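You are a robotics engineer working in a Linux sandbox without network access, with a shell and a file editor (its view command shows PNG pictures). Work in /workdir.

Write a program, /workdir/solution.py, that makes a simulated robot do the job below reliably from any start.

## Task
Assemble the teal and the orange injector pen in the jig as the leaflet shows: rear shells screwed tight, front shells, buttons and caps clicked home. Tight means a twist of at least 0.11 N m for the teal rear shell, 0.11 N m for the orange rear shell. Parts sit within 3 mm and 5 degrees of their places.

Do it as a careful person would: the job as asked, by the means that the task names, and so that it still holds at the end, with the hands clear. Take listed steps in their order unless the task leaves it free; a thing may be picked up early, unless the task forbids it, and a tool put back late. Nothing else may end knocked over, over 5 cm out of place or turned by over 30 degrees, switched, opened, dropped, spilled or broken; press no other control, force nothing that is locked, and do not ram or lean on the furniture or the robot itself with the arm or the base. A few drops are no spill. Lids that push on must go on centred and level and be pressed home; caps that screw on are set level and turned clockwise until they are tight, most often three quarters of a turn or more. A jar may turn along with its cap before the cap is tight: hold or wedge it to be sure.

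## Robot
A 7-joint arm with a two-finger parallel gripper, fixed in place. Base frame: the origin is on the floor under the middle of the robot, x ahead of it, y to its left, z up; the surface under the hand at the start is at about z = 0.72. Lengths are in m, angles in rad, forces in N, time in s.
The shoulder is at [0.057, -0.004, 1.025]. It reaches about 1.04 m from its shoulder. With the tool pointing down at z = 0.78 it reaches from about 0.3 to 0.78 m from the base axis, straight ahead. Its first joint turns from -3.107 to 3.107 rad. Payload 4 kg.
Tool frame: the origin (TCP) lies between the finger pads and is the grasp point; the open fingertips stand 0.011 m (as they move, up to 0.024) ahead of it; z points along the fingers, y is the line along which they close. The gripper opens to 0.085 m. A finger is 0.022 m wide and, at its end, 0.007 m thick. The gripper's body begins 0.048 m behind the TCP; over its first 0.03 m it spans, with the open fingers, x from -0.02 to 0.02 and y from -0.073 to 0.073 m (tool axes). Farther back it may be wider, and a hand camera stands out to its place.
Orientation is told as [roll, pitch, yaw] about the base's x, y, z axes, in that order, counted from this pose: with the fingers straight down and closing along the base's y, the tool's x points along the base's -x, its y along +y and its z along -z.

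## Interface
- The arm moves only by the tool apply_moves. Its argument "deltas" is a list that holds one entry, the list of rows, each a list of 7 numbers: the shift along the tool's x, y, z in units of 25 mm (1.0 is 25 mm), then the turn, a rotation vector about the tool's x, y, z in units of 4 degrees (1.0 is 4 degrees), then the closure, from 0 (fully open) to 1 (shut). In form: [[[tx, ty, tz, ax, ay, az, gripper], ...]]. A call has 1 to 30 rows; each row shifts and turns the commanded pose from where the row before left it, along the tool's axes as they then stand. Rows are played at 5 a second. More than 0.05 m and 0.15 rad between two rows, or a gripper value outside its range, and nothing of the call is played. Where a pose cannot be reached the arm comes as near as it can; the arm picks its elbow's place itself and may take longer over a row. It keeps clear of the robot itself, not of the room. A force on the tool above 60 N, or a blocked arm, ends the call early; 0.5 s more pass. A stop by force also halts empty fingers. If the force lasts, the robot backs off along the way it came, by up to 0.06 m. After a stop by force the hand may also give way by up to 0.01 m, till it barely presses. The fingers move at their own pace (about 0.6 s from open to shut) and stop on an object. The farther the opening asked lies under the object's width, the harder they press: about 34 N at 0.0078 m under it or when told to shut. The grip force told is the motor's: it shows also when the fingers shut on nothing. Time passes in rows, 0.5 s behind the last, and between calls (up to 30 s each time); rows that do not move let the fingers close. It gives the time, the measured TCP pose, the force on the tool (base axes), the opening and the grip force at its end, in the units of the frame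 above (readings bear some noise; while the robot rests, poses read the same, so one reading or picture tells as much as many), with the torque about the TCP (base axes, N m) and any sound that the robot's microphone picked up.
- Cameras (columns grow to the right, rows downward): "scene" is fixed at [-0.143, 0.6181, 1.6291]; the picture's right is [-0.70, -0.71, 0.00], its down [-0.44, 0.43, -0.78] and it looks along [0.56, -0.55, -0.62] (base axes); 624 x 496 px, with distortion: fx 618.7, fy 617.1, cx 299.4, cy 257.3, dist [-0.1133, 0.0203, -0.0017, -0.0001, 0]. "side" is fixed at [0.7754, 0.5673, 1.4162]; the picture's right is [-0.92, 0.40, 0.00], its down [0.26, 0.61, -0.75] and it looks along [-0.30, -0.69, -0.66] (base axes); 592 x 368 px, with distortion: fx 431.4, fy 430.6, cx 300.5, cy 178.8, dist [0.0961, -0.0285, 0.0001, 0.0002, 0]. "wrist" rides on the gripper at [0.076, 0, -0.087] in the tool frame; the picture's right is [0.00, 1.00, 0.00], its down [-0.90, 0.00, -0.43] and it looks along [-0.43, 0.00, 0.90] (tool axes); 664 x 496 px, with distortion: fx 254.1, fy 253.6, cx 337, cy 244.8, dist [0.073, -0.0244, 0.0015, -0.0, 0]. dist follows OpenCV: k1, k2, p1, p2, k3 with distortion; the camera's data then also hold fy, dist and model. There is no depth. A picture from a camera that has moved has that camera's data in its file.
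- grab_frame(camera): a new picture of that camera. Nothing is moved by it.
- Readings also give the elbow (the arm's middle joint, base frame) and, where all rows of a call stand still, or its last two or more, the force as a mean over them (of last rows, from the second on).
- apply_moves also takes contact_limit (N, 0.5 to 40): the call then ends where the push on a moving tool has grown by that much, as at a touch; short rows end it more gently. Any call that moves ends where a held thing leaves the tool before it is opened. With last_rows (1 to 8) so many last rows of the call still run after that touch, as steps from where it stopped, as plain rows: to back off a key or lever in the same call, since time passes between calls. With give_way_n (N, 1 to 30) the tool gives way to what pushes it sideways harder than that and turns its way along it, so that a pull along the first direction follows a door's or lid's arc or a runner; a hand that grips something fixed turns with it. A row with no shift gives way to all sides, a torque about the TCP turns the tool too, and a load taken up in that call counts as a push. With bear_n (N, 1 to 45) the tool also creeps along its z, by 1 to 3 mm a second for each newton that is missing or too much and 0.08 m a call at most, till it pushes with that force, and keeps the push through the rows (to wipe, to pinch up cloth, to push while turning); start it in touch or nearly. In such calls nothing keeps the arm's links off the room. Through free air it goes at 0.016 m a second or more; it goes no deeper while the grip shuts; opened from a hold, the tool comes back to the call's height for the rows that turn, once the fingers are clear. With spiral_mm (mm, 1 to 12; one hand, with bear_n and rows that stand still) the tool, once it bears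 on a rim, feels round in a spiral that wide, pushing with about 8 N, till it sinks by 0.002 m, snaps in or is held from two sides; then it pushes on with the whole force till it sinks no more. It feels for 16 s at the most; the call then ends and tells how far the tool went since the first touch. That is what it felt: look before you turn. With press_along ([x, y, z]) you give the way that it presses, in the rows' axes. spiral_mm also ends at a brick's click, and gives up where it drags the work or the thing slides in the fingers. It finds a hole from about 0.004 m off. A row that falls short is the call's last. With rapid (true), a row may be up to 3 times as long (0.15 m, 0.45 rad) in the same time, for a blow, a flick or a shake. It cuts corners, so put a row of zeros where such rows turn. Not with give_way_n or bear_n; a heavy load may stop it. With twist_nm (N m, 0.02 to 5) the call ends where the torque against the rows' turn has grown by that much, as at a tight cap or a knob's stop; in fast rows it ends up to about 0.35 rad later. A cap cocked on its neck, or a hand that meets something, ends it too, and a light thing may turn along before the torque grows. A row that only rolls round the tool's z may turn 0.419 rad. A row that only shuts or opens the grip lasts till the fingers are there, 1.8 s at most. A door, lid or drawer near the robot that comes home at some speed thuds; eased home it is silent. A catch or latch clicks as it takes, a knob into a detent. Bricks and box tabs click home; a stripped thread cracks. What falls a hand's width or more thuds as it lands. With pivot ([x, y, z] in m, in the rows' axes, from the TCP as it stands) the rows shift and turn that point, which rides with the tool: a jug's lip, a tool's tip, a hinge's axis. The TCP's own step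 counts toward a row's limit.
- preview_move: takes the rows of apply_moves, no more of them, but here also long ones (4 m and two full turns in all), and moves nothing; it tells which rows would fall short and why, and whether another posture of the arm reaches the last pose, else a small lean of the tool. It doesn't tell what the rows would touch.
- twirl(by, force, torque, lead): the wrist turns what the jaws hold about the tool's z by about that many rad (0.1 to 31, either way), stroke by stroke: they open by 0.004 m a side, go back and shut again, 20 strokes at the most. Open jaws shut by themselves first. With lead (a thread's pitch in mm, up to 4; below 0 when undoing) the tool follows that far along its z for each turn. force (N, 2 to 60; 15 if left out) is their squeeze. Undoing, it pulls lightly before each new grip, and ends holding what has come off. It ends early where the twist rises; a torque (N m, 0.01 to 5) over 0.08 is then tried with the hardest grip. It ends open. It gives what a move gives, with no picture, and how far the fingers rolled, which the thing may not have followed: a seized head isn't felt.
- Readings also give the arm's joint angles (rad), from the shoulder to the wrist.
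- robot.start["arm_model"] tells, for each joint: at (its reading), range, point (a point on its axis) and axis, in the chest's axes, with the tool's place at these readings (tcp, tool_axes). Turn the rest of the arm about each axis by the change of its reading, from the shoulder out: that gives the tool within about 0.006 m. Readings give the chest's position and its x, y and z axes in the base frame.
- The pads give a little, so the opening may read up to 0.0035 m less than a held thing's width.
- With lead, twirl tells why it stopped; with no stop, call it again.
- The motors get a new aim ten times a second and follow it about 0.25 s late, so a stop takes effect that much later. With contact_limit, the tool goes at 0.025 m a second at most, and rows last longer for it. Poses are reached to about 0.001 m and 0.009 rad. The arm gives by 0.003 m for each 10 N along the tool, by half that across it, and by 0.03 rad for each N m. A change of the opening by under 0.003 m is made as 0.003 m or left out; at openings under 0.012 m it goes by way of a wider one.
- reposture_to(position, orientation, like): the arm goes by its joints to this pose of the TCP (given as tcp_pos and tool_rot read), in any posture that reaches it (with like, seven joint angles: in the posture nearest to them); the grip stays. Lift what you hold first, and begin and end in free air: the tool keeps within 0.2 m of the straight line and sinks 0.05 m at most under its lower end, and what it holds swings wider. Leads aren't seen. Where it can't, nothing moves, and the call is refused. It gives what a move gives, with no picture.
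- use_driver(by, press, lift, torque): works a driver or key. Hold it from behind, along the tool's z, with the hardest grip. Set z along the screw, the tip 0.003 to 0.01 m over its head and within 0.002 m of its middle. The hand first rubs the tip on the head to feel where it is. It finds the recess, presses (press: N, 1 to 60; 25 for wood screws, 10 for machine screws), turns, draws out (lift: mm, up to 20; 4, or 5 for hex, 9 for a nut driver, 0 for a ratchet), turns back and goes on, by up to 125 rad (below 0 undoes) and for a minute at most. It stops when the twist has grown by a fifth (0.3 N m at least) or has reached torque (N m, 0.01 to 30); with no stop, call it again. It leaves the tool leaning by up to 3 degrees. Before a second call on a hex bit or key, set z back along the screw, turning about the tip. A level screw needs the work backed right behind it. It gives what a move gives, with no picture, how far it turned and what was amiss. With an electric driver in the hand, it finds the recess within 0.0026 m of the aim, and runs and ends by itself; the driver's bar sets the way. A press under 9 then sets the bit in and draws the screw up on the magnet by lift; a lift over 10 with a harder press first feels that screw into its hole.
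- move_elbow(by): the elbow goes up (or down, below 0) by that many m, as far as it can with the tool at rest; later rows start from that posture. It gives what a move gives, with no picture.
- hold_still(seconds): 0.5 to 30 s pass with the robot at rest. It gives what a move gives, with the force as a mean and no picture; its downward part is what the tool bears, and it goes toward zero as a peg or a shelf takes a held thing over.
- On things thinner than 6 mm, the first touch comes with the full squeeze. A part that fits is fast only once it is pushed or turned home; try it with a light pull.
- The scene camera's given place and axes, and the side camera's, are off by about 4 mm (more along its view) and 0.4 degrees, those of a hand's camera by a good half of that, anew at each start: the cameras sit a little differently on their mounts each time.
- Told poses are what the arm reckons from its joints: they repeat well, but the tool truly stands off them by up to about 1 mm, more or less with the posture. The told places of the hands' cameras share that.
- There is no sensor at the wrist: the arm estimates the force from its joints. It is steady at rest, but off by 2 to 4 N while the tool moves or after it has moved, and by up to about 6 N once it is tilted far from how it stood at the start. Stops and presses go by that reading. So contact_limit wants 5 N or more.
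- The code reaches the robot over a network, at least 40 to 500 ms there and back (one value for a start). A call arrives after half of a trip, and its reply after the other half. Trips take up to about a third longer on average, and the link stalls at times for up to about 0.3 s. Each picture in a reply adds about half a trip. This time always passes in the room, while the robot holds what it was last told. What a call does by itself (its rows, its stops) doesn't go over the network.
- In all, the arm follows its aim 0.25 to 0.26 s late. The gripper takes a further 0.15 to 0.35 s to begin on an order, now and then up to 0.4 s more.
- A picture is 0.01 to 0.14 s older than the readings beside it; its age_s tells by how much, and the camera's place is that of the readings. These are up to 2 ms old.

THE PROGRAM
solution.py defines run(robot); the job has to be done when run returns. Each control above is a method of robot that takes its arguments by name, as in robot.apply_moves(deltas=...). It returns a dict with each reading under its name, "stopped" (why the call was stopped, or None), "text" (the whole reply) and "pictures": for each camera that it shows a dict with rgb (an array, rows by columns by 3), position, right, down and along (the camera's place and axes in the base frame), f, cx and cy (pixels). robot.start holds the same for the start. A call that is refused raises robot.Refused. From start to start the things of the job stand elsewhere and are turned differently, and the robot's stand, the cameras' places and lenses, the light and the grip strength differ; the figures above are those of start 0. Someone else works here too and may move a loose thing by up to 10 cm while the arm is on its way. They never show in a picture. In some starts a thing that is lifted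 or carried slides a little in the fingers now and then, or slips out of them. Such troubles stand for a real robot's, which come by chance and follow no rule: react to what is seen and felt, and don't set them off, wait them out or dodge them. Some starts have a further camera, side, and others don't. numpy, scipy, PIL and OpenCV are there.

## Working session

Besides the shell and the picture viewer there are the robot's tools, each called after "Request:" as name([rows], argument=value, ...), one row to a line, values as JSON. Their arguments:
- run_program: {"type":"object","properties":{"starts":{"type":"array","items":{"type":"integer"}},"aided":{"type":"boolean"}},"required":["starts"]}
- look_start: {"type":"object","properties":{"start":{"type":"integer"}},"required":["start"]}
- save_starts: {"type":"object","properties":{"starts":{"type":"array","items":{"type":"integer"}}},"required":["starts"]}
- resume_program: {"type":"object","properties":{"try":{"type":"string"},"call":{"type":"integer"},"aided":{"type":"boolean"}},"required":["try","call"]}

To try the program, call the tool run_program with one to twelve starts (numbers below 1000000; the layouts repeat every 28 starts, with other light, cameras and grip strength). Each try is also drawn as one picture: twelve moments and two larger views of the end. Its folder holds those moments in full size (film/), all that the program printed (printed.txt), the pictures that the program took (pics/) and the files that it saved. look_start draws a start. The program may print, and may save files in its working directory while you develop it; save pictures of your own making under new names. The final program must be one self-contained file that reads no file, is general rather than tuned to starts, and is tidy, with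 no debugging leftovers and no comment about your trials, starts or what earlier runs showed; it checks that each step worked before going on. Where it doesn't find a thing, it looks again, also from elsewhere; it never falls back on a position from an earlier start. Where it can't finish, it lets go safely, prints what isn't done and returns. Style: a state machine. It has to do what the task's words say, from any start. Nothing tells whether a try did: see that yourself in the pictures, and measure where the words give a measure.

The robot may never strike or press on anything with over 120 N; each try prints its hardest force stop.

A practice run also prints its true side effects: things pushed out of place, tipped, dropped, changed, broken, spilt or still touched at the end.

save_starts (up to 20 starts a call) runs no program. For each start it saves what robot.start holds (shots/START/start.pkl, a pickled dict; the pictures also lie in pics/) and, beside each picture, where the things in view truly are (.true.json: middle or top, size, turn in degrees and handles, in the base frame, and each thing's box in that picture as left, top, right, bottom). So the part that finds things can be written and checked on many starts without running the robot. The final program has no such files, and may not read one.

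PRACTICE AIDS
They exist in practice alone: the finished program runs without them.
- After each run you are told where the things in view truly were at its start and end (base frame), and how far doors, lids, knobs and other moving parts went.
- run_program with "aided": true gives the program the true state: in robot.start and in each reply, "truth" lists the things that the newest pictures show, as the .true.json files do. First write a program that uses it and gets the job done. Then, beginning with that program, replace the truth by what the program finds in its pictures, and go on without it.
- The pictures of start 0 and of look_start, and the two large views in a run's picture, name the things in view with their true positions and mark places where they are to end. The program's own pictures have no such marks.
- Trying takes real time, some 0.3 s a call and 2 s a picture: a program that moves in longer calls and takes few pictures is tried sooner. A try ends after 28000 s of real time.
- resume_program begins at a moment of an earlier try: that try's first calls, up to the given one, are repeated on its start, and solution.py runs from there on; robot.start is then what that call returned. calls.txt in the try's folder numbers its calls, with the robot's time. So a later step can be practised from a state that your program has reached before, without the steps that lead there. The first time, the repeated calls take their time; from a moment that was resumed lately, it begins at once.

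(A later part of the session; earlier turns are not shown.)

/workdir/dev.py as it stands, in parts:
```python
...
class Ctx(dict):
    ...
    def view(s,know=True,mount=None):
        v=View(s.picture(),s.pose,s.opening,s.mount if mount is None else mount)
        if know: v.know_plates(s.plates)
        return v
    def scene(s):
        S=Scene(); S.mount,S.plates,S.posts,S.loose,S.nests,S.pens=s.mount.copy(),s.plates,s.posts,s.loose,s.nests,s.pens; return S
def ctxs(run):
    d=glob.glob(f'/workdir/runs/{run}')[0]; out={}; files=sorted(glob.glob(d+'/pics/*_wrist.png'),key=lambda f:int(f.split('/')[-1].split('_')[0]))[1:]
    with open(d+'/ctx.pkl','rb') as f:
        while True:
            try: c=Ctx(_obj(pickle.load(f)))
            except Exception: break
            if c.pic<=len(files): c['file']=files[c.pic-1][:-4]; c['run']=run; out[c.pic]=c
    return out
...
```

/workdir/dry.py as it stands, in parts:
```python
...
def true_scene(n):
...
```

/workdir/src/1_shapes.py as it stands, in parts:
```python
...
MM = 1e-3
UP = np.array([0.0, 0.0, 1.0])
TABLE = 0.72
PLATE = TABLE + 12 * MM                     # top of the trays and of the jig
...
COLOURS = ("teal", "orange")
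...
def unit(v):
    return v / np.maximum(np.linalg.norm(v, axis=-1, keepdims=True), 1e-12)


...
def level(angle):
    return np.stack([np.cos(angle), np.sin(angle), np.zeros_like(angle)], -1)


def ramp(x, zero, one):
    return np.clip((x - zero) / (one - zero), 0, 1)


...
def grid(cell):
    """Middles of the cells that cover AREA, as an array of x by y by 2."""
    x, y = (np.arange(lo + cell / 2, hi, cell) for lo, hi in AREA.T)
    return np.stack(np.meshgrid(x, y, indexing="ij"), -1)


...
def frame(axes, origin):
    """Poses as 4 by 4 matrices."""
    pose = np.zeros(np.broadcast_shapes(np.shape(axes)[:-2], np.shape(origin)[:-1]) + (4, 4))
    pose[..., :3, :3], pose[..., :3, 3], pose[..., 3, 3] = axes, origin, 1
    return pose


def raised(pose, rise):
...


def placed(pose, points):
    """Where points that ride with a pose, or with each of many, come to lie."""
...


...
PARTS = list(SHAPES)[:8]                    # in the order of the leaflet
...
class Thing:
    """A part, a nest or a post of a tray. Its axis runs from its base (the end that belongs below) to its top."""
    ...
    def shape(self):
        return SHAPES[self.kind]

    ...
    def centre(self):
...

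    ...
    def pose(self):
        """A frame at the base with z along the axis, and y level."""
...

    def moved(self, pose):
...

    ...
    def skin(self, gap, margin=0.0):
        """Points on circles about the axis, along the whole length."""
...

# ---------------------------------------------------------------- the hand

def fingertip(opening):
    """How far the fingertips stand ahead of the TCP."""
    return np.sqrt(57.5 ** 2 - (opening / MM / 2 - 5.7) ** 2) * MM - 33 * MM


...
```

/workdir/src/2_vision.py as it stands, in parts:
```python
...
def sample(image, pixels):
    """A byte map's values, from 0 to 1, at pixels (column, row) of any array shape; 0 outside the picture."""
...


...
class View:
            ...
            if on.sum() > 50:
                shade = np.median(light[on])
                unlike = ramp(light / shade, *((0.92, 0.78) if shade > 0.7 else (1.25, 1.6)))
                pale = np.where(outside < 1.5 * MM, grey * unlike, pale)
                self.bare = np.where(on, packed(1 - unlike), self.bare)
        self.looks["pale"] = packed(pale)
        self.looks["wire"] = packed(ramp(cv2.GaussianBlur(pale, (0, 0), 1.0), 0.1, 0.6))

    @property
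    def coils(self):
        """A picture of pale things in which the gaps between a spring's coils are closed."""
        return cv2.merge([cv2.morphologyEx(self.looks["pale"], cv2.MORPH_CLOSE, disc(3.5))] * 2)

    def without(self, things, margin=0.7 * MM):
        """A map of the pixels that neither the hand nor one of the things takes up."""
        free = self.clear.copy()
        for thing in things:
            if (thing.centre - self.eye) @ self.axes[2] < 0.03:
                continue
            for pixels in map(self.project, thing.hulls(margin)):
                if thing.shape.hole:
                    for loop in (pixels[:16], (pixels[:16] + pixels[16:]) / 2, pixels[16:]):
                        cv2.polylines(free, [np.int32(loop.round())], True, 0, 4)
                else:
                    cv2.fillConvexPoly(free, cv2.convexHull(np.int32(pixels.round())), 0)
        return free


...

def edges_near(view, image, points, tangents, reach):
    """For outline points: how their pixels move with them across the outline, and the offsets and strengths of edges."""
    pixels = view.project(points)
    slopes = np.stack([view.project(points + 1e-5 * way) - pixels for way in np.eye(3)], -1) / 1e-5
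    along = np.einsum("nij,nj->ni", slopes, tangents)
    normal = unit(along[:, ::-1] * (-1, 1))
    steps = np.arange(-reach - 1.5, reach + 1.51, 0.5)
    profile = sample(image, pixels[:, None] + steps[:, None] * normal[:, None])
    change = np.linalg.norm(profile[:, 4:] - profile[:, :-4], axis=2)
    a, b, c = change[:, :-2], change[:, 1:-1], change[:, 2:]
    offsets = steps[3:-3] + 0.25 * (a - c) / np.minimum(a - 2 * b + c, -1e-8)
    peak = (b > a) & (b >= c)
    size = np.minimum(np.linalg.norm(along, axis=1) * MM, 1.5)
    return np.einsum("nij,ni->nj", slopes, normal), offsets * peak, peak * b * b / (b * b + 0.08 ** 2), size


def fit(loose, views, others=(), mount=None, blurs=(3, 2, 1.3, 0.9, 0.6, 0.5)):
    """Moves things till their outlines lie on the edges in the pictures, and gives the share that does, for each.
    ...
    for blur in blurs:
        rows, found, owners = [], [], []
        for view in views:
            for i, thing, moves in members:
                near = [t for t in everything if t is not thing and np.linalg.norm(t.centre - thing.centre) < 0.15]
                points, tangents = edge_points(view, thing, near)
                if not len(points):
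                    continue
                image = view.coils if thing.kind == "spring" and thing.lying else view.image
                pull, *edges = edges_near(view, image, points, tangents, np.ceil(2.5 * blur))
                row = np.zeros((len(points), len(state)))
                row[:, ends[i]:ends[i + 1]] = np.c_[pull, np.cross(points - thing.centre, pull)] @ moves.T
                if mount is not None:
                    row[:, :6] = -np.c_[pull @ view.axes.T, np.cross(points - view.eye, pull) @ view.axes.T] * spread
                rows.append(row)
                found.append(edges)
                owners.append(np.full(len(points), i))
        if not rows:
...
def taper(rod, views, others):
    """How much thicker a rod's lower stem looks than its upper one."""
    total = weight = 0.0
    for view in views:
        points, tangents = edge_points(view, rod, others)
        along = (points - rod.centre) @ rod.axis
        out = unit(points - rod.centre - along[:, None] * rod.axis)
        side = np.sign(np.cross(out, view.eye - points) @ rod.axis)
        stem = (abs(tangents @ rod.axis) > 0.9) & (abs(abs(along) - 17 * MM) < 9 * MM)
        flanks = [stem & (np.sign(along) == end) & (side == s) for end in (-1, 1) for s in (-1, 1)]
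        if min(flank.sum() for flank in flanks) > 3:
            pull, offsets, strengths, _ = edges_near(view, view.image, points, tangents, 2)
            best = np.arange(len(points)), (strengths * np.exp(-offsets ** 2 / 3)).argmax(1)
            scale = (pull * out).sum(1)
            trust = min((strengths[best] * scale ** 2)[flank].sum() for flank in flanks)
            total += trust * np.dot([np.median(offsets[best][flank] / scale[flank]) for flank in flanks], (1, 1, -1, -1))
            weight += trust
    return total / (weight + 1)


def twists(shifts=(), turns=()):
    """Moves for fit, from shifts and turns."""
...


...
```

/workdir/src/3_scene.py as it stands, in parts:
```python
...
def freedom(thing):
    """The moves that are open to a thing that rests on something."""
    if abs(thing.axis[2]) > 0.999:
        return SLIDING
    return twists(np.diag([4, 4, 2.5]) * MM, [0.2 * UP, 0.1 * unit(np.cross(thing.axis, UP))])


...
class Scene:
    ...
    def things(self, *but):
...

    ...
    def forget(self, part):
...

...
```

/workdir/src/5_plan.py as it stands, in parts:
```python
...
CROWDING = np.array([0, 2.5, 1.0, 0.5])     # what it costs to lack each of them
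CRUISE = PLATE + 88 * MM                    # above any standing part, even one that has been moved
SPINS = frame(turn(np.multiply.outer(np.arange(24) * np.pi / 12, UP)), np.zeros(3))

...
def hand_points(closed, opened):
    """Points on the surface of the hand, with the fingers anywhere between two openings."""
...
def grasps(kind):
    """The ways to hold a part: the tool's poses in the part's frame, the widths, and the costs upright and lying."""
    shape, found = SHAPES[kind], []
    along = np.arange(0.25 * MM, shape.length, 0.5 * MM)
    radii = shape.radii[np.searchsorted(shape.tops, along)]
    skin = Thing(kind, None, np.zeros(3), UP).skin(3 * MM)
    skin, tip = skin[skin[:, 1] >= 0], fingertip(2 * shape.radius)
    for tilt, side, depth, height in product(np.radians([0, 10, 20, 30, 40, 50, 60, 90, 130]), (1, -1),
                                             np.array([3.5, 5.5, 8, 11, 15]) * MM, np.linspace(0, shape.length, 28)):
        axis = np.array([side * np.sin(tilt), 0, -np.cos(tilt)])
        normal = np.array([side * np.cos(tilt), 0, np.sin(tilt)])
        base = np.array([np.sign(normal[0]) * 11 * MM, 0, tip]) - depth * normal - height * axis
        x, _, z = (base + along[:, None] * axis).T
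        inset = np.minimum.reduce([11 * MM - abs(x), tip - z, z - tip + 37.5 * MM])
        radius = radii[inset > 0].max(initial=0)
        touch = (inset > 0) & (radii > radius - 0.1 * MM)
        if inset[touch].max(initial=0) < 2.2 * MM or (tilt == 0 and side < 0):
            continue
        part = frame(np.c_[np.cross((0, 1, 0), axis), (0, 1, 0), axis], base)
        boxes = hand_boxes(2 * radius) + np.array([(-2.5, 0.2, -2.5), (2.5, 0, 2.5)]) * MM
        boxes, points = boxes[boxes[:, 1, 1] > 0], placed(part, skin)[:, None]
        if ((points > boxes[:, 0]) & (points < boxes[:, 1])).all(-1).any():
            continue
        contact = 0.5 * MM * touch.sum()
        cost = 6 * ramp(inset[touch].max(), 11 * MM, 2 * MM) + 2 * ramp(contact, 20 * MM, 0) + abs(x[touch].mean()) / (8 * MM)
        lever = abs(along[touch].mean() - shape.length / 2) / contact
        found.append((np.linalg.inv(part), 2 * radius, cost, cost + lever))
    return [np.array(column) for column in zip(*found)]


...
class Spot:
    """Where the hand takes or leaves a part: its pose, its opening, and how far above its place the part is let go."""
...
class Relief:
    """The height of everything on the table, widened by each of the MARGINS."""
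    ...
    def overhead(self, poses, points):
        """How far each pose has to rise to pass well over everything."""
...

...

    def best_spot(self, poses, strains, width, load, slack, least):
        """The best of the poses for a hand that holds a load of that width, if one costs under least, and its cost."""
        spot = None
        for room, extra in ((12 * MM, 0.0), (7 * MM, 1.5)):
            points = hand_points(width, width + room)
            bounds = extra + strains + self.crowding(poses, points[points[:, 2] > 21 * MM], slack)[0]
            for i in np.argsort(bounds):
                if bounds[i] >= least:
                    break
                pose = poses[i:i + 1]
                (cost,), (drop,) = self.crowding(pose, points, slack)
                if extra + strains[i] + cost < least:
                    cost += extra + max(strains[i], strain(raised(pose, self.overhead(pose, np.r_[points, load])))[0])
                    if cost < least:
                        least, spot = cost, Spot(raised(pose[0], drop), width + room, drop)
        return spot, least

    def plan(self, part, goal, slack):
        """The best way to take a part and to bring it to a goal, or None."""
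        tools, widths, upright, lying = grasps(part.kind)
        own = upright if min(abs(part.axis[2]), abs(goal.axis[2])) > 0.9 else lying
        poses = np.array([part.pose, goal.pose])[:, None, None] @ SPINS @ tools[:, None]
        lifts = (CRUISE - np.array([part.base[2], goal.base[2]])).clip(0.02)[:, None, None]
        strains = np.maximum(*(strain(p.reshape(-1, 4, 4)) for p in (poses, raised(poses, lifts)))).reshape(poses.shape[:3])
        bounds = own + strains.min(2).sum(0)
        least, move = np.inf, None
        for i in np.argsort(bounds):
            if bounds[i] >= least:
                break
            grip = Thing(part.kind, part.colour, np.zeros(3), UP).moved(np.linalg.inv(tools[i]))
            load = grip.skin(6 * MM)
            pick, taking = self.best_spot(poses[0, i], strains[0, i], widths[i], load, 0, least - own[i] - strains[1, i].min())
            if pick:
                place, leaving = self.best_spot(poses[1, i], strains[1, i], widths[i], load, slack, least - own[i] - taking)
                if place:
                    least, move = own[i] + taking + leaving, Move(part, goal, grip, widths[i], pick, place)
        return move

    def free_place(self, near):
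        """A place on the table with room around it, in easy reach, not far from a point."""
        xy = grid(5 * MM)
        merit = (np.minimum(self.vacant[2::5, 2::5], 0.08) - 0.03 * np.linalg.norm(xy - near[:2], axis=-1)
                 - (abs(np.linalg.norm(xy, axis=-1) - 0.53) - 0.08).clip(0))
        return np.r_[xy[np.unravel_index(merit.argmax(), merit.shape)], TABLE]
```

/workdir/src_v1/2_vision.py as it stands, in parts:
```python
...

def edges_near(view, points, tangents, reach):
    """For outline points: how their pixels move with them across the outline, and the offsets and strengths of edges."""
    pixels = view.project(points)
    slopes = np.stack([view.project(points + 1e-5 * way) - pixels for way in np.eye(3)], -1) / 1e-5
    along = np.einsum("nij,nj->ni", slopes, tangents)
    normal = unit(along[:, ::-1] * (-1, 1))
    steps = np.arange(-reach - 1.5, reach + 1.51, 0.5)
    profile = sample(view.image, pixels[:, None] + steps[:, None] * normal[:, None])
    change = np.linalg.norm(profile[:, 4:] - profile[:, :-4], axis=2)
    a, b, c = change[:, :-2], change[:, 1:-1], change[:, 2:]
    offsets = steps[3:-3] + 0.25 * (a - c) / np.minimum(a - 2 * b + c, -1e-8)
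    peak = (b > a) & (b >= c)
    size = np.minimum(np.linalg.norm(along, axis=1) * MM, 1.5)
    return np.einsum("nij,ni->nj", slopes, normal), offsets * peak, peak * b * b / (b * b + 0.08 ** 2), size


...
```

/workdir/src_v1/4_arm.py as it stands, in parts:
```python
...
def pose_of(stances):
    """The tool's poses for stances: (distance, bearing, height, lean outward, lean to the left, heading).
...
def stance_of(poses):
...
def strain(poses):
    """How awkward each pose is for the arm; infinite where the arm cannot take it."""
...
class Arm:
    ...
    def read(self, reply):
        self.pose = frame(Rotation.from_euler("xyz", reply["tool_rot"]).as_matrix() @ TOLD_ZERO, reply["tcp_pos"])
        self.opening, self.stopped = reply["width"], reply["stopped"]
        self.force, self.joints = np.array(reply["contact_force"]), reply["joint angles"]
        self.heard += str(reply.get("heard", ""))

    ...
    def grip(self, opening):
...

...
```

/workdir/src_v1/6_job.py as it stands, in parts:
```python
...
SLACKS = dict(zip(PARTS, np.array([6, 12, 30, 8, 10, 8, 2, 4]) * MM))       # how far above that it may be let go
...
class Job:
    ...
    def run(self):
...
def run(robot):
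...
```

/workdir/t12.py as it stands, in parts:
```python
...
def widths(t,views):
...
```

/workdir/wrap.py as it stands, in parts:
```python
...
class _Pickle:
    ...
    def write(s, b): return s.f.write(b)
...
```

```bash
cd /workdir && python3 - <<'EOF'
import re
s=open('src/2_vision.py').read()
a=s.index("    @property\n    def coils"); b=s.index("    def without(")
s=s[:a]+s[b:]
s=s.replace("def edges_near(view, image, points, tangents, reach):","def edges_near(view, points, tangents, reach):").replace("sample(image, pixels[:, None] + steps","sample(view.image, pixels[:, None] + steps")
s=s.replace("""                image = view.coils if thing.kind == "spring" and thing.lying else view.image
""","").replace("edges_near(view, image, points","edges_near(view, points").replace("edges_near(view, view.image, points","edges_near(view, points")
open('src/2_vision.py','w').write(s)
s=open('src/3_scene.py').read()
s=s.replace("""    return twists(np.diag([4, 4, 2.5]) * MM, [0.2 * UP, 0.1 * unit(np.cross(thing.axis, UP))])""","""    sharp = thing.kind != "spring"          # its coils show no height
    return twists(np.diag([4, 4, 1.5 * sharp]) * MM, [0.2 * UP, 0.06 * sharp * unit(np.cross(thing.axis, UP))])""")
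open('src/3_scene.py','w').write(s)
EOF
cat > t38.py <<'EOF'
from dev import *
from multiprocessing import Pool
NM={'syringe':'labelled syringe','spring':'drive spring'}
def true_c(c,th):
    nm=((th.colour+' ') if th.colour else '')+NM.get(th.kind,th.kind); t=[np.array(t['centre']) for t in c.truth if t['name']==nm]
    return min(t,key=lambda t:np.linalg.norm(t-th.centre)) if t else th.centre*np.nan
def one(run):
    cv2.setNumThreads(1); out=[]; k=0
    for c in ctxs(run).values():
        if c.state!='line_up' or c.pic>180: continue
        k+=1
        if k%2==0: continue
        v=c.view(False); h=c.held.moved(c.pose); things=c.scene().things(); x,y,z=c.pose[:3,:3].T; r=[]
        for s in (0,6,12,-6):
            p=h.moved(frame(np.eye(3),-UP*s*MM)); sh=fit([([p],twists([4*MM*UP]))],[v],things)[0]; r.append(f'{(p.base-h.base)[2]*1e3:5.1f} {sh:.2f}')
        p=h.moved(np.eye(4)); sh=fit([([p],twists([4*MM*x,.5*MM*y,4*MM*z],[.05*y]))],[v],things)[0]
        out.append(f'{run[9:]:3}{c.pic:4} {h.kind[:7]:8} true {np.round((true_c(c,h)-h.centre)*1e3,1)!s:18} '+' | '.join(r)+f' | loose {sh:.2f}')
    return '\n'.join(out)
if __name__=='__main__':
    with Pool(2) as P:
        for r in P.imap(one,['017_start0','017_start11','017_start26','017_start16']): print(r)
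EOF
OMP_NUM_THREADS=1 timeout 550 python3 t38.py
```

```text
0    23 nose ca  true [ 0.6 -0.   0.7]     0.7 0.41 |   0.6 0.40 |  -6.7 0.20 |   1.2 0.44 | loose 0.64
0    29 syringe  true [-0.4 -1.1  0.4]     0.5 0.23 |   0.5 0.24 | -10.3 0.16 |   0.6 0.24 | loose 0.69
0    35 nose ca  true [ 0.5 -0.4  0.4]     0.5 0.48 |   0.4 0.48 |  -8.2 0.20 |   0.6 0.47 | loose 0.71
0    41 front s  true [ 0.2 -0.8 -0.3]     0.9 0.37 |  -5.5 0.23 | -11.7 0.14 |   0.9 0.37 | loose 0.59
0    47 front s  true [-0.1 -0.5  0. ]     1.2 0.46 |  -5.0 0.24 | -11.2 0.12 |   1.2 0.46 | loose 0.46
0    53 syringe  true [ 0.2 -1.   0.3]     0.2 0.53 |   0.1 0.53 | -10.7 0.27 |   0.2 0.52 | loose 0.66
0    59 syringe  true [-0.2 -1.1  1.1]     0.7 0.44 |   0.7 0.44 | -10.7 0.30 |   0.8 0.44 | loose 0.66
0    65 plunger  true [-0.2 -0.2  0.5]     0.6 0.40 |  -8.3 0.13 | -14.8 0.17 |   0.7 0.39 | loose 0.52
0    71 plunger  true [-0.6 -0.2 -0.3]     0.1 0.43 | -11.7 0.26 | -12.2 0.27 |   0.3 0.45 | loose 0.50
0    77 spring   true [ 1.   0.5 -0.5]     3.5 0.30 |   0.2 0.28 | -10.9 0.19 |   8.0 0.33 | loose 0.47
0    83 spring   true [ 0.3 -1.  -0.4]     1.1 0.51 |  -1.7 0.36 | -10.5 0.26 |   7.4 0.36 | loose 0.52
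0    89 rear sh  true [-0.1 -0.2 -0.1]     0.1 0.49 |  -7.5 0.26 | -15.0 0.21 |   0.1 0.49 | loose 0.51
0    97 rear sh  true [ 0.1 -0.2 -0.1]    -0.0 0.35 |  -7.7 0.18 |  -7.8 0.19 |   0.0 0.35 | loose 0.65
0   105 trigger  true [ 0.8 -0.8  0.2]     0.4 0.43 |   0.4 0.42 | -14.3 0.22 |   0.5 0.43 | loose 0.66
0   111 trigger  true [ 0.2 -0.9 -0.4]     0.1 0.49 |   0.1 0.49 | -14.4 0.31 |   0.2 0.49 | loose 0.65
0   117 safety   true [ 0.7  0.4 -0.1]    -0.3 0.48 |  -0.3 0.48 | -15.6 0.18 |  -0.3 0.48 | loose 0.70
0   123 safety   true [-0.1 -0.3 -0.3]     0.7 0.30 |   0.5 0.29 | -19.3 0.25 |   0.9 0.30 | loose 0.62
11   61 plunger  true [ 0.1  0.3 -0.8]    -0.2 0.44 |  -0.3 0.43 |  -9.5 0.12 |  -0.1 0.44 | loose 0.53
11   67 nose ca  true [ 0.1 -0.3 -0.5]    -0.0 0.42 |  -0.1 0.42 | -12.4 0.13 |   0.0 0.41 | loose 0.70
11   73 syringe  true [ 0.7 -0.7 -0. ]    -0.7 0.53 |  -0.7 0.53 | -11.6 0.30 |   1.6 0.41 | loose 0.67
11   79 plunger  true [ 0.7 -0.1  0.1]    -0.4 0.43 |  -0.5 0.43 |  -9.7 0.13 |  -0.2 0.43 | loose 0.57
11   85 nose ca  true [-0.4 -0.1  0.4]     0.6 0.37 |   0.6 0.38 |  -7.2 0.14 |   0.6 0.36 | loose 0.71
11   91 front s  true [ 0.9 -0.1  0.1]     0.6 0.51 |  -5.6 0.29 | -11.9 0.14 |   0.6 0.51 | loose 0.53
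11   97 front s  true [ 0.5 -0.8  0. ]     0.5 0.44 |   0.5 0.45 |  -6.0 0.22 |   0.6 0.45 | loose 0.53
11  103 syringe  true [-0.2 -0.6 -0. ]    -0.4 0.36 |  -0.6 0.35 | -11.4 0.21 |  -0.3 0.36 | loose 0.67
11  109 syringe  true [-0.  -0.7 -0. ]     0.8 0.59 |   0.8 0.60 | -10.1 0.29 |   0.9 0.59 | loose 0.67
11  115 plunger  true [0.3 0.3 0.5]        1.0 0.38 |  -8.2 0.12 | -14.3 0.16 |   1.1 0.38 | loose 0.51
11  121 plunger  true [ 0.3 -0.7 -0.4]    -0.3 0.45 |  -0.4 0.45 | -15.7 0.17 |  -0.2 0.45 | loose 0.50
11  127 spring   true [ 1.6 -0.4  0.3]    -2.8 0.68 |  -3.4 0.68 | -10.0 0.48 |  -2.4 0.66 | loose 0.72
11  133 spring   true [1.3 0.6 0.7]       -0.1 0.49 |  -0.1 0.48 |  -7.8 0.22 |   6.2 0.40 | loose 0.57
11  139 rear sh  true [ 0.  -0.4  0.4]     0.4 0.53 |  -7.4 0.24 | -14.4 0.22 |   0.4 0.53 | loose 0.55
11  147 rear sh  true [ 0.8 -0.5 -0.3]    -1.0 0.38 |  -1.0 0.37 |  -8.1 0.25 |  -1.0 0.38 | loose 0.55
11  155 trigger  true [-0.1  0.   0. ]    -0.1 0.61 |  -0.2 0.60 | -14.7 0.32 |  -0.1 0.60 | loose 0.61
11  161 trigger  true [ 0.5  0.  -0. ]     0.2 0.55 |   0.2 0.55 | -14.5 0.29 |   0.3 0.54 | loose 0.66
11  167 safety   true [ 1.1 -0.5  0.5]    -0.2 0.48 |  -0.3 0.48 | -21.0 0.30 |  -0.2 0.48 | loose 0.65
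11  173 safety   true [ 0.6 -0.9  0.1]    -0.1 0.33 |  -0.1 0.34 | -20.9 0.27 |  -0.1 0.33 | loose 0.63
26   23 spring   true [ 0.3 -1.6  3.6]     2.6 0.44 |  -4.5 0.20 | -12.0 0.17 |   4.7 0.33 | loose 0.48
26   29 nose ca  true [-1.  -0.3  0.4]     1.7 0.53 |   1.5 0.50 |  -6.9 0.16 |   1.7 0.52 | loose 0.69
26   35 spring   true [-0.2 -0.   0.1]     1.6 0.45 |  -1.7 0.46 |  -1.9 0.48 |   7.7 0.56 | loose 0.55
26   41 nose ca  true [-0.5 -0.1  0.1]     1.8 0.52 |   1.7 0.51 |  -5.4 0.22 |   1.9 0.51 | loose 0.73
26   47 front s  true [-0.8 -0.4  0.1]    -0.1 0.56 |  -0.1 0.56 | -12.3 0.13 |   5.8 0.37 | loose 0.61
26   53 front s  true [-0.5 -0.5  0.2]     0.4 0.65 |   0.4 0.65 | -12.1 0.13 |   6.4 0.39 | loose 0.68
26   59 syringe  true [-0.6 -0.2  0.1]    -0.3 0.65 |  -0.4 0.65 | -11.4 0.34 |  -0.3 0.64 | loose 0.68
26   65 syringe  true [-0.8 -0.2  0.5]     0.7 0.64 |   0.6 0.63 | -10.2 0.33 |   0.7 0.64 | loose 0.66
26   71 plunger  true [-0.3 -0.7 -0.1]    -0.1 0.52 |  -0.2 0.51 |  -9.5 0.21 |   0.0 0.52 | loose 0.53
26   77 plunger  true [-0.8 -0.2  0.3]     0.6 0.37 |  -8.5 0.14 | -14.8 0.18 |   0.7 0.38 | loose 0.56
26   83 spring   true [ 0.4 -1.1  1.8]     2.4 0.46 |   0.3 0.53 | -13.8 0.22 |   7.2 0.55 | loose 0.57
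26   89 spring   true [ 0.6 -1.2 -0.1]     0.8 0.39 |  -4.3 0.43 |  -5.8 0.41 |   4.2 0.40 | loose 0.47
26   95 rear sh  true [-0.2  0.   0.8]    -0.3 0.57 |  -8.2 0.25 | -15.1 0.19 |  -0.3 0.57 | loose 0.62
26  103 rear sh  true [-0.7 -0.4  0.2]     0.5 0.44 |   0.5 0.44 | -15.8 0.16 |   0.6 0.44 | loose 0.64
26  111 trigger  true [-0.3 -0.   0.1]     0.5 0.65 |   0.4 0.65 | -14.3 0.29 |   0.5 0.65 | loose 0.66
26  117 trigger  true [-0.6 -0.8  0.6]     0.8 0.59 |   0.8 0.59 | -14.1 0.29 |   0.9 0.58 | loose 0.66
26  123 safety   true [-0.  -0.1  0.3]     0.7 0.56 |   0.7 0.56 | -20.1 0.24 |   0.7 0.57 | loose 0.69
26  129 safety   true [-0.  -1.   0.7]     1.2 0.38 |   1.2 0.38 | -19.5 0.29 |   1.3 0.38 | loose 0.68
16   23 nose ca  true [ 0.  -1.1 -0.1]     1.5 0.19 |   1.3 0.17 |  -5.1 0.13 |   1.6 0.18 | loose 0.58
16   29 plunger  true [-0.5  0.4  0.3]     0.1 0.27 |  -0.1 0.27 | -15.1 0.09 |   0.2 0.28 | loose 0.54
16   35 nose ca  true [ 0.5 -0.4  0. ]     1.4 0.21 |   1.2 0.20 |  -4.4 0.18 |   1.7 0.19 | loose 0.65
16   41 front s  true [-0.3 -0.4 -0.3]     0.2 0.31 |   0.1 0.30 | -12.4 0.14 |   0.3 0.31 | loose 0.50
16   47 front s  true [-1.2 -0.3 -3.3]    -2.3 0.29 |  -2.3 0.28 |  -8.8 0.18 |   3.7 0.25 | loose 0.60
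16   53 syringe  true [-0.4  0.6 -0.3]     0.2 0.43 |   0.1 0.42 | -11.6 0.29 |   0.3 0.43 | loose 0.54
```

```bash
cd /workdir && python3 - <<'EOF'
s=open('t38.py').read()
s=s.replace("for s in (0,6,12,-6):","for s in (0,7):").replace("twists([4*MM*UP]))","twists([4*MM*UP,.8*MM*x,.8*MM*y],[.015*y]))").replace("[.05*y]))],[v],things)[0]","[.1*y]))],[v],things)[0]; ang=np.degrees(np.cross(h.axis,p.axis)@y)").replace("loose {sh:.2f}'","loose {sh:.2f} {ang:.1f} {np.round((p.base-h.base)*1e3,1)}'").replace(".5*MM*y,4",".8*MM*y,4")
open('t38.py','w').write(s)
EOF
OMP_NUM_THREADS=1 timeout 550 python3 t38.py | awk '{printf "%s\n",$0}' | cut -c1-120 | grep -E 'spring|front|plunger|nose|^16'
```

```text
0    23 nose ca  true [ 0.6 -0.   0.7]    -0.9 0.61 |  -1.2 0.62 | loose 0.65 5.0 [-1.4 -0.2 -3. ]
0    35 nose ca  true [ 0.5 -0.4  0.4]    -0.3 0.69 |  -0.5 0.70 | loose 0.66 4.9 [-1.3  0.1 -2.3]
0    41 front s  true [ 0.2 -0.8 -0.3]     0.2 0.59 |  -7.0 0.34 | loose 0.59 -0.1 [-0.5 -0.5  0.1]
0    47 front s  true [-0.1 -0.5  0. ]     1.0 0.50 |  -5.5 0.22 | loose 0.46 0.2 [-1.3  0.2 -1.3]
0    65 plunger  true [-0.2 -0.2  0.5]     0.5 0.52 |  -8.3 0.23 | loose 0.52 -0.2 [-0.3 -0.4  0.3]
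0    71 plunger  true [-0.6 -0.2 -0.3]     0.3 0.50 | -11.1 0.28 | loose 0.50 0.0 [ 0.  -0.3  0.3]
0    77 spring   true [ 1.   0.5 -0.5]     3.0 0.37 |  -4.4 0.34 | loose 0.46 -1.5 [-2.  -2.4  0.5]
0    83 spring   true [ 0.3 -1.  -0.4]     1.1 0.54 |  -7.0 0.40 | loose 0.53 -0.3 [-0.1 -0.   1.3]
11   61 plunger  true [ 0.1  0.3 -0.8]    -0.5 0.53 |  -1.4 0.54 | loose 0.54 -0.7 [-0.7  0.2 -0.8]
11   67 nose ca  true [ 0.1 -0.3 -0.5]    -1.0 0.70 |  -1.2 0.70 | loose 0.73 4.8 [-1.6 -1.  -3.7]
11   79 plunger  true [ 0.7 -0.1  0.1]    -0.6 0.58 |  -1.3 0.57 | loose 0.58 -0.5 [-0.2 -0.4 -0.4]
11   85 nose ca  true [-0.4 -0.1  0.4]    -0.6 0.66 |  -0.8 0.68 | loose 0.68 1.4 [-2.  -0.1 -2.2]
11   91 front s  true [ 0.9 -0.1  0.1]     0.3 0.54 |  -6.7 0.30 | loose 0.53 0.1 [-0.5 -0.2 -0.4]
11   97 front s  true [ 0.5 -0.8  0. ]    -0.7 0.52 |  -1.2 0.50 | loose 0.52 0.5 [-1.5 -0.3 -4.4]
11  115 plunger  true [0.3 0.3 0.5]        0.7 0.52 |  -8.4 0.21 | loose 0.52 -0.4 [-0.6 -0.5  0. ]
11  121 plunger  true [ 0.3 -0.7 -0.4]    -0.4 0.51 |  -9.0 0.17 | loose 0.51 -0.4 [-0.  -0.3  0. ]
11  127 spring   true [ 1.6 -0.4  0.3]    -1.5 0.72 |  -3.2 0.70 | loose 0.72 -0.6 [-0.1 -0.  -1.1]
11  133 spring   true [1.3 0.6 0.7]        1.6 0.50 |  -4.7 0.43 | loose 0.58 2.7 [1.  0.1 0.5]
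26   23 spring   true [ 0.3 -1.6  3.6]     2.5 0.44 |  -4.5 0.19 | loose 0.44 -1.0 [0.1 0.1 2.7]
26   29 nose ca  true [-1.  -0.3  0.4]    -0.5 0.65 |  -0.7 0.67 | loose 0.67 5.0 [-1.3 -0.5 -2.7]
26   35 spring   true [-0.2 -0.   0.1]     2.1 0.49 |  -2.2 0.51 | loose 0.57 2.5 [ 0.5 -0.9  1.2]
26   41 nose ca  true [-0.5 -0.1  0.1]    -0.6 0.67 |  -0.8 0.70 | loose 0.72 4.7 [-1.7 -0.2 -2.8]
26   47 front s  true [-0.8 -0.4  0.1]     0.1 0.61 |  -6.4 0.32 | loose 0.61 -0.4 [-0.1 -0.3  0.2]
26   53 front s  true [-0.5 -0.5  0.2]     0.4 0.67 |  -5.3 0.38 | loose 0.68 -0.3 [-0.3 -0.   0.4]
26   71 plunger  true [-0.3 -0.7 -0.1]    -0.2 0.54 |  -8.7 0.24 | loose 0.48 3.8 [3.  0.6 1.4]
26   77 plunger  true [-0.8 -0.2  0.3]     0.2 0.56 |  -8.3 0.20 | loose 0.42 4.8 [ 3.2 -0.2  0.9]
26   83 spring   true [ 0.4 -1.1  1.8]     1.1 0.55 |  -0.2 0.56 | loose 0.58 -0.6 [-0.4 -0.4  0.1]
26   89 spring   true [ 0.6 -1.2 -0.1]     1.8 0.31 |  -4.1 0.44 | loose 0.48 -1.4 [-0.9 -0.   1. ]
16   23 nose ca  true [ 0.  -1.1 -0.1]    -0.4 0.60 |  -0.5 0.59 | loose 0.59 5.0 [-1.3 -1.3 -2.7]
16   29 plunger  true [-0.5  0.4  0.3]    -0.2 0.55 |  -1.0 0.55 | loose 0.54 -0.4 [-0.4 -0.6 -0.1]
16   35 nose ca  true [ 0.5 -0.4  0. ]    -0.6 0.65 |  -0.8 0.65 | loose 0.65 5.2 [-1.4 -0.9 -3. ]
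16   41 front s  true [-0.3 -0.4 -0.3]    -0.7 0.50 |  -7.0 0.35 | loose 0.50 0.2 [-0.6 -0.8 -1.4]
16   47 front s  true [-1.2 -0.3 -3.3]    -2.8 0.60 |  -3.3 0.60 | loose 0.61 -0.9 [-1.8 -0.6 -3.3]
16   53 syringe  true [-0.4  0.6 -0.3]     0.1 0.53 |  -0.8 0.51 | loose 0.55 -0.2 [ 0.1 -0.4  0.6]
```

```bash
cd /workdir && python3 - <<'EOF'
s=open('src/5_plan.py').read()
s=s.replace("np.radians([0, 10, 20, 30, 40, 50, 60, 90, 130]), (1, -1),\n                                             np.array","TILTS, (1, -1), np.array")
s=s.replace("product(TILTS, (1, -1), np.array([3.5, 5.5, 8, 11, 15]) * MM, np.linspace(0, shape.length, 28))","product(TILTS, (1, -1), DEPTHS, np.linspace(0, shape.length, 28))")
s=s.replace("SPINS = frame(","""TILTS = np.radians([0, 10, 20, 30, 40, 50, 60, 75, 90, 105, 120])    # between the fingers and a held part's axis
DEPTHS = np.array([3.5, 5.5, 8, 11, 15]) * MM                        # of that axis, behind the fingertips' corner
SPINS = frame(""")
s=s.replace('''    def best_spot(self, poses, strains, width, load, slack, least):
        """The best of the poses for a hand that holds a load of that width, if one costs under least, and its cost."""
        spot = None
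        for room, extra in ((12 * MM, 0.0), (7 * MM, 1.5)):
            points = hand_points(width, width + room)
''','''    def best_spot(self, poses, strains, grip, width, slack, least):
        """The best of the poses for a hand that grips a part at that width, if one costs under least, and its cost."""
        spot, load = None, grip.skin(6 * MM)
        for room, extra in ((12 * MM, 0.0), (7 * MM, 1.5)):
            opening = max(width + room, 2 * grip.shape.radius + 4 * MM)
            points = hand_points(width, opening)
''').replace("Spot(raised(pose[0], drop), width + room, drop)","Spot(raised(pose[0], drop), opening, drop)")
s=s.replace("            load = grip.skin(6 * MM)\n","").replace("strains[0, i], widths[i], load, 0,","strains[0, i], grip, widths[i], 0,").replace("strains[1, i], widths[i], load, slack,","strains[1, i], grip, widths[i], slack,")
s=s.replace("def plan(self, part, goal, slack):","def plan(self, part, goal, slack=0.0):")
s=s.replace("        return move\n","        self.cost = least\n        return move\n")
s=s[:s.index("    def free_place(")]+'''    def asides(self, part):
        """The ways in which a part can be put on a free place of the table, in easy reach; upright first."""
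        xy = grid(5 * MM)
        merit = (np.minimum(self.vacant[2::5, 2::5], 0.08) - 0.03 * np.linalg.norm(xy - part.centre[:2], axis=-1)
                 - (abs(np.linalg.norm(xy, axis=-1) - 0.53) - 0.08).clip(0))
        place = np.r_[xy[np.unravel_index(merit.argmax(), merit.shape)], TABLE]
        if not part.upright or np.linalg.norm(place - part.base) > 20 * MM:
            yield Thing(part.kind, part.colour, place, UP)
        for angle in () if part.upright else (0, 0.8, -0.8, 1.6, -1.6, np.pi):
            axis = -level(np.arctan2(place[1], place[0]) + angle)
            yield Thing(part.kind, part.colour, place + part.shape.radius * UP - axis * part.shape.length / 2, axis)

    def viewpoint(self, point, start, points, earlier):
        """A pose near the start that shows a point at a slant, beside the fingers, and not as earlier views do."""
        bearing = np.arctan2(point[1], point[0])
        axes = pose_of([(0, bearing, 0, lean, 0, heading) for lean in (0, 0.3, 0.6) for heading in np.linspace(-2.4, 2.4, 17)])
        poses = np.concatenate([frame(axes[:, :3, :3], point) @ frame(np.eye(3), np.array([-20, side, -25]) * MM)
                                for side in (-110, 110)])
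        rise = self.overhead(poses, points)
        poses = raised(poses, rise)
        cost = (strain(poses) + 20 * rise + 4 * np.linalg.norm(poses[:, :3, 3] - start[:3, 3], axis=1)
                + 0.7 * abs(stance_of(poses) - stance_of(start[None]))[:, 3:].max(1))
        for view in earlier:
            cost += 8 * ramp(np.linalg.norm(placed(poses, CAMERA[None])[:, 0] - view.eye, axis=1), 0.22, 0)
        return poses[cost.argmin()]


def first_move(scene, part, seat=None, without=()):
    """A move that brings a part to a seat, or else aside, as if some other parts were not there; or None."""
    relief = Relief(scene, part, *without)
    if seat:
        return relief.plan(part, seat, SLACKS[part.kind])
    return next(filter(None, (relief.plan(part, goal) for goal in relief.asides(part))), None)


def next_move(scene, seat):
    """The move that brings a seat nearer to being filled, or None.

    Parts that have fallen over, or that a growing pen would shut in, are stood on a free place first."""
    def distance(part, *others):
        return min(np.linalg.norm((part.centre - other.centre)[:2]) for other in others)

    awkward = [part for part in scene.loose if not part.upright or distance(part, *scene.nests.values()) < 60 * MM]
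    parts = awkward or [part for part in scene.loose if (part.kind, part.colour) == (seat.kind, seat.colour)]
    parts.sort(key=lambda part: distance(part, seat))
    for goal in (None,) if awkward else (seat, None):
        for part in parts:
            if move := first_move(scene, part, goal):
                return move
        for part in parts:
            around = [other for other in scene.loose if other is not part and distance(other, part, goal or part) < 0.12]
            if around and first_move(scene, part, goal, around):
                for other in sorted(around, key=lambda other: distance(other, part, goal or part)):
                    if move := first_move(scene, other):
                        return move
    return None
'''
s=s.replace("CRUISE = PLATE","SLACKS = dict(zip(PARTS, np.array([6, 12, 30, 8, 10, 8, 2, 4]) * MM))   # how far above its seat a part may be let go\nCRUISE = PLATE")
open('src/5_plan.py','w').write(s)
s=open('src/1_shapes.py').read()
s=s.replace("""    @property
    def lying(self):""","""    @property
    def upright(self):
        return self.axis[2] > 0.9

    @property
    def lying(self):""")
s=s.replace("""# ---------------------------------------------------------------- the hand

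""","""# ---------------------------------------------------------------- the hand

CAMERA = np.array([76, 0, -87]) * MM        # its place in the tool frame


""")
open('src/1_shapes.py','w').write(s)
s=open('src/4_arm.py').read()
s=s.replace("""        self.opening, self.stopped = reply["width"], reply["stopped"]
""","""        self.opening = reply["width"]
        self.stopped = reply["stopped"] or ("out of reach" if "out of reach" in reply["text"] else None)
""")
open('src/4_arm.py','w').write(s)
EOF
python3 - <<'EOF'
import pickle
s=pickle.load(open('/workdir/shots/0/start.pkl','rb')); print({k:(type(v).__name__) for k,v in s.items()}); print(s['text'][:600] if 'text' in s else None)
EOF
grep -l "out of reach" runs/*/printed.txt runs/*/calls.txt | head; grep -h -m2 "out of reach" runs/01[589]*/printed.txt | cut -c1-400
cat > dry2.py <<'EOF'
from dry import *
from multiprocessing import Pool
def run_one(arg):
    n,flip=arg; cv2.setNumThreads(1); S=true_scene(n); out=[]; t0=time.process_time(); worst=(0,'')
    try: S.clutter=pickle.load(open(f'v/clut{n}.pkl','rb'))
    except Exception: pass
    for p in S.loose:
        if p.lying and flip: p.flip()
    plan=Relief.plan; last={}
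    def spy(self,*a):
        m=plan(self,*a)
        if m: m.cost=self.cost
        return m
    Relief.plan=spy
    for kind in PARTS:
        for col in COLOURS:
            seat=S.seat(kind,col)
            if kind=='rear shell': seat.base=seat.base+6*MM*UP
            for k in range(8):
                m=next_move(S,seat)
                if m is None: Relief.plan=plan; return f'{n} {flip} NO MOVE for {seat} '+'; '.join(out)
                S.forget(m.part); a,b=stance_of(np.array([m.pick.pose,m.place.pose])); tilt=np.degrees(np.arctan2(m.grip.axis[0],-m.grip.axis[2]))
                d=f'{m.part.kind[:6]} c{m.cost:.0f} t{tilt:.0f}'+(f' drop{m.place.drop*1e3:.0f}' if m.place.drop else '')
                if m.goal is seat:
                    S.pens[col].append(S.seat(kind,col))
                    if m.cost>9 or abs(tilt)>25 or m.place.drop: out.append(d)
                    break
                S.loose.append(m.goal); out.append(('PARK ' if m.goal.upright else 'LAY ')+d)
            else: Relief.plan=plan; return f'{n} {flip} LOOP '+'; '.join(out)
    Relief.plan=plan
    return f'{n} {flip} {time.process_time()-t0:.0f}s '+'; '.join(out)
if __name__=='__main__':
    args=[(n,0) for n in range(28)]+[(n,1) for n in (6,15,16,26)] if len(sys.argv)<2 else [(int(a),f) for a in sys.argv[1:] for f in (0,1)]
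    with Pool(2) as P:
        for r in P.imap(run_one,args): print(r,flush=True)
EOF
OMP_NUM_THREADS=1 timeout 570 python3 dry2.py
```

```text
{'stopped': 'NoneType', 'text': 'str', 'time': 'float', 'tcp_pos': 'list', 'tool_rot': 'list', 'contact_force': 'list', 'moment': 'list', 'width': 'float', 'finger_force': 'float', 'joint angles': 'list', 'elbow': 'list', 'chest position': 'list', 'chest axes': 'list', 'pictures': 'dict', 'arm_model': 'dict'}
time: 0.0
tcp_pos: [0.4177, -0.3432, 0.9741]
tool_rot: [0.002, 0.0, 0.0]
contact_force: [0.0, 0.0, 0.0]
moment: [0.0, 0.0, 0.0]
width: 0.0851
finger_force: 0.1
joint angles: [-0.707, 0.499, 0.098, 1.433, -0.051, 1.213, -2.332]
elbow: [0.2101, -0.135, 1.3939]
chest position: [-0.0, 0.0001, 1.0248]
chest axes: [[1.0, 0.0004, 0.0], [-0.0004, 1.0, 0.0], [0.0, 0.0, 1.0]]
runs/004_start0/printed.txt
runs/019_start15/printed.txt
out of reach, approached as far as the arm can: row 11 (row 11: joint 7 at its end (1 is at the shoulder); short by 0.0 m and 0.122 rad)
chest axes: [[1.0, 0.0, 0.0], [0.0, 1.0, 0.0], [0.0, 0.0, 1.0]] ['stopped', 'text', 'time', 'tcp_pos', 'tool_rot', 'contact_force', 'moment', 'width', 'finger_force', 'joint angles', 'elbow', 'out of reach, approached as far as the arm can', "joints allow a turn about the tool's z of", 'chest position', 'chest axes', 'truth', 'pictures']
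0 0 19s PARK syring c2 t0
1 0 21s PARK plunge c0 t0; PARK syring c2 t0
2 0 10s 
3 0 11s PARK spring c1 t0
4 0 9s PARK plunge c0 t0; PARK syring c2 t0
5 0 8s spring c7 t30
6 0 LOOP LAY plunge c9 t-90; LAY plunge c6 t-90; LAY plunge c6 t-90; LAY plunge c6 t-90; LAY plunge c6 t-90; LAY plunge c6 t-90; LAY plunge c6 t-90; LAY plunge c6 t-90
7 0 13s PARK syring c2 t0; PARK plunge c3 t20
8 0 9s PARK plunge c0 t0
9 0 9s 
10 0 10s 
11 0 16s PARK plunge c0 t0; PARK syring c2 t0; PARK plunge c0 t0
12 0 10s 
13 0 9s PARK plunge c0 t0
14 0 10s 
15 0 11s PARK plunge c22 t60
16 0 12s PARK plunge c0 t0; PARK spring c14 t60
17 0 15s PARK syring c2 t0; spring c13 t20
18 0 9s PARK plunge c0 t0
19 0 10s PARK spring c1 t0
20 0 16s PARK spring c1 t0; PARK plunge c0 t0; syring c9 t30
21 0 10s rear s c4 t30
22 0 8s 
23 0 11s PARK spring c1 t0; PARK spring c1 t0; syring c9 t30
24 0 11s PARK syring c2 t0; syring c8 t30; spring c9 t10; rear s c4 t30
25 0 9s 
26 0 10s PARK spring c1 t0; PARK spring c14 t-50
27 0 12s PARK plunge c0 t0
6 1 17s LAY plunge c8 t90; PARK plunge c20 t60
15 1 LOOP LAY plunge c7 t-90; LAY plunge c6 t-90; LAY plunge c6 t-90; LAY plunge c6 t-90; LAY plunge c6 t-90; LAY plunge c6 t-90; LAY plunge c6 t-90; LAY plunge c6 t-90
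16 1 LOOP PARK plunge c0 t0; LAY spring c6 t-90; LAY spring c6 t-90; LAY spring c6 t-90; LAY spring c6 t-90; LAY spring c6 t-90; LAY spring c6 t-90; LAY spring c6 t-90
26 1 LOOP PARK spring c1 t0; LAY spring c7 t-90; LAY spring c6 t-90; LAY spring c6 t-90; LAY spring c6 t-90; LAY spring c6 t-90; LAY spring c6 t-90; LAY spring c6 t-90
```

```bash
cd /workdir && python3 - <<'EOF'
s=open('src/5_plan.py').read()
s=s.replace('''        if not part.upright or np.linalg.norm(place - part.base) > 20 * MM:
            yield Thing(part.kind, part.colour, place, UP)
        for angle in () if part.upright else (0, 0.8, -0.8, 1.6, -1.6, np.pi):
            axis = -level(np.arctan2(place[1], place[0]) + angle)
            yield Thing(part.kind, part.colour, place + part.shape.radius * UP - axis * part.shape.length / 2, axis)
''','''        standing = Thing(part.kind, part.colour, place, UP)
        if not part.upright or np.linalg.norm(place - part.base) > 20 * MM:
            yield standing
        for angle in () if part.upright else (1.6, -1.6, 0.8, -0.8, 2.4, -2.4, 0):
            axis = level(np.arctan2(place[1], place[0]) + angle)
            lying = Thing(part.kind, part.colour, place + part.shape.radius * UP - axis * part.shape.length / 2, axis)
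            if self.plan(lying, standing):
                yield lying
''').replace('''of the table, in easy reach; upright first."""''','''of the table: upright, or lying ready to be stood up."""''')
open('src/5_plan.py','w').write(s)
EOF
OMP_NUM_THREADS=1 timeout 570 python3 dry2.py 6 15 16 26
cat > dry3.py <<'EOF'
from dry import *
from multiprocessing import Pool
def one(arg):
    kind,post=arg; cv2.setNumThreads(1); S=true_scene(2); p=[q for q in S.loose if q.kind==kind][0]; S.forget(p)
    place=next(Relief(S).asides(p)).base; res=[]; t0=time.process_time()
    for ang in ((0,) if post=='inv' else (0,1.6,3.1)):
        L,R=p.shape.length,p.shape.radius
        q=Thing(kind,p.colour,place+L*UP,-UP) if post=='inv' else Thing(kind,p.colour,place+R*UP-level(np.array(ang+0.))*L/2,level(np.array(ang+0.)))
        out=[]
        for k in range(4):
            S.loose.append(q); rel=Relief(S,q); m=None
            for g in rel.asides(q):
                m=rel.plan(q,g)
                if m: break
            S.forget(q)
            if not m: out.append('NONE'); break
            out.append(f"{'up' if m.goal.upright else 'lay'} c{rel.cost:.0f} t{np.degrees(np.arctan2(m.grip.axis[0],-m.grip.axis[2])):.0f} w{m.width*1e3:.0f}"); q=m.goal
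            if q.upright: break
        res.append(' > '.join(out))
    return f'{kind} {post} {time.process_time()-t0:.0f}s: '+' | '.join(res)
if __name__=='__main__':
    with Pool(2) as P:
        for r in P.imap(one,[(k,p) for k in PARTS for p in ('lying','inv')]): print(r,flush=True)
EOF
OMP_NUM_THREADS=1 timeout 400 python3 dry3.py
```

```text
6 0 34s LAY plunge c9 t-75; PARK plunge c20 t60
6 1 34s LAY plunge c8 t90; PARK plunge c20 t60
15 0 12s PARK plunge c22 t60
15 1 16s LAY plunge c7 t-90; PARK plunge c13 t50
16 0 17s PARK plunge c0 t0; PARK spring c14 t60
16 1 21s PARK plunge c0 t0; LAY spring c7 t-90; PARK spring c14 t-30
26 0 12s PARK spring c1 t0; PARK spring c14 t-50
26 1 18s PARK spring c1 t0; LAY spring c7 t-90; PARK spring c14 t-40
nose cap lying 3s: up c8 t60 w29 | up c8 t60 w29 | up c17 t60 w29
nose cap inv 5s: lay c9 t-120 w29 > up c9 t60 w29
front shell lying 3s: up c9 t-60 w29 | up c8 t60 w29 | up c10 t-60 w29
front shell inv 3s: lay c9 t-120 w29 > up c9 t60 w29
syringe lying 4s: up c14 t60 w14 | up c11 t60 w15 | lay c5 t-90 w15 > up c12 t60 w15
syringe inv 4s: lay c12 t-120 w15 > up c12 t60 w15
plunger rod lying 3s: up c13 t60 w18 | up c13 t60 w18 | up c15 t60 w18
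plunger rod inv 4s: lay c13 t-120 w18 > up c13 t60 w18
spring lying 14s: lay c7 t90 w15 > up c14 t-50 w15 | up c14 t50 w15 | lay c7 t-90 w15 > up c14 t-50 w15
spring inv 14s: lay c19 t-120 w15 > up c14 t60 w15
rear shell lying 3s: up c9 t60 w29 | up c8 t60 w29 | up c10 t-60 w29
rear shell inv 4s: lay c9 t120 w29 > up c9 t60 w29
trigger button lying 9s: up c19 t-40 w21 | up c15 t40 w21 | up c19 t-30 w21
trigger button inv 22s: NONE
safety cap lying 8s: up c16 t60 w29 | up c10 t50 w29 | lay c2 t-90 w29 > up c10 t-50 w29
safety cap inv 4s: lay c17 t-120 w29 > up c10 t-50 w29
```

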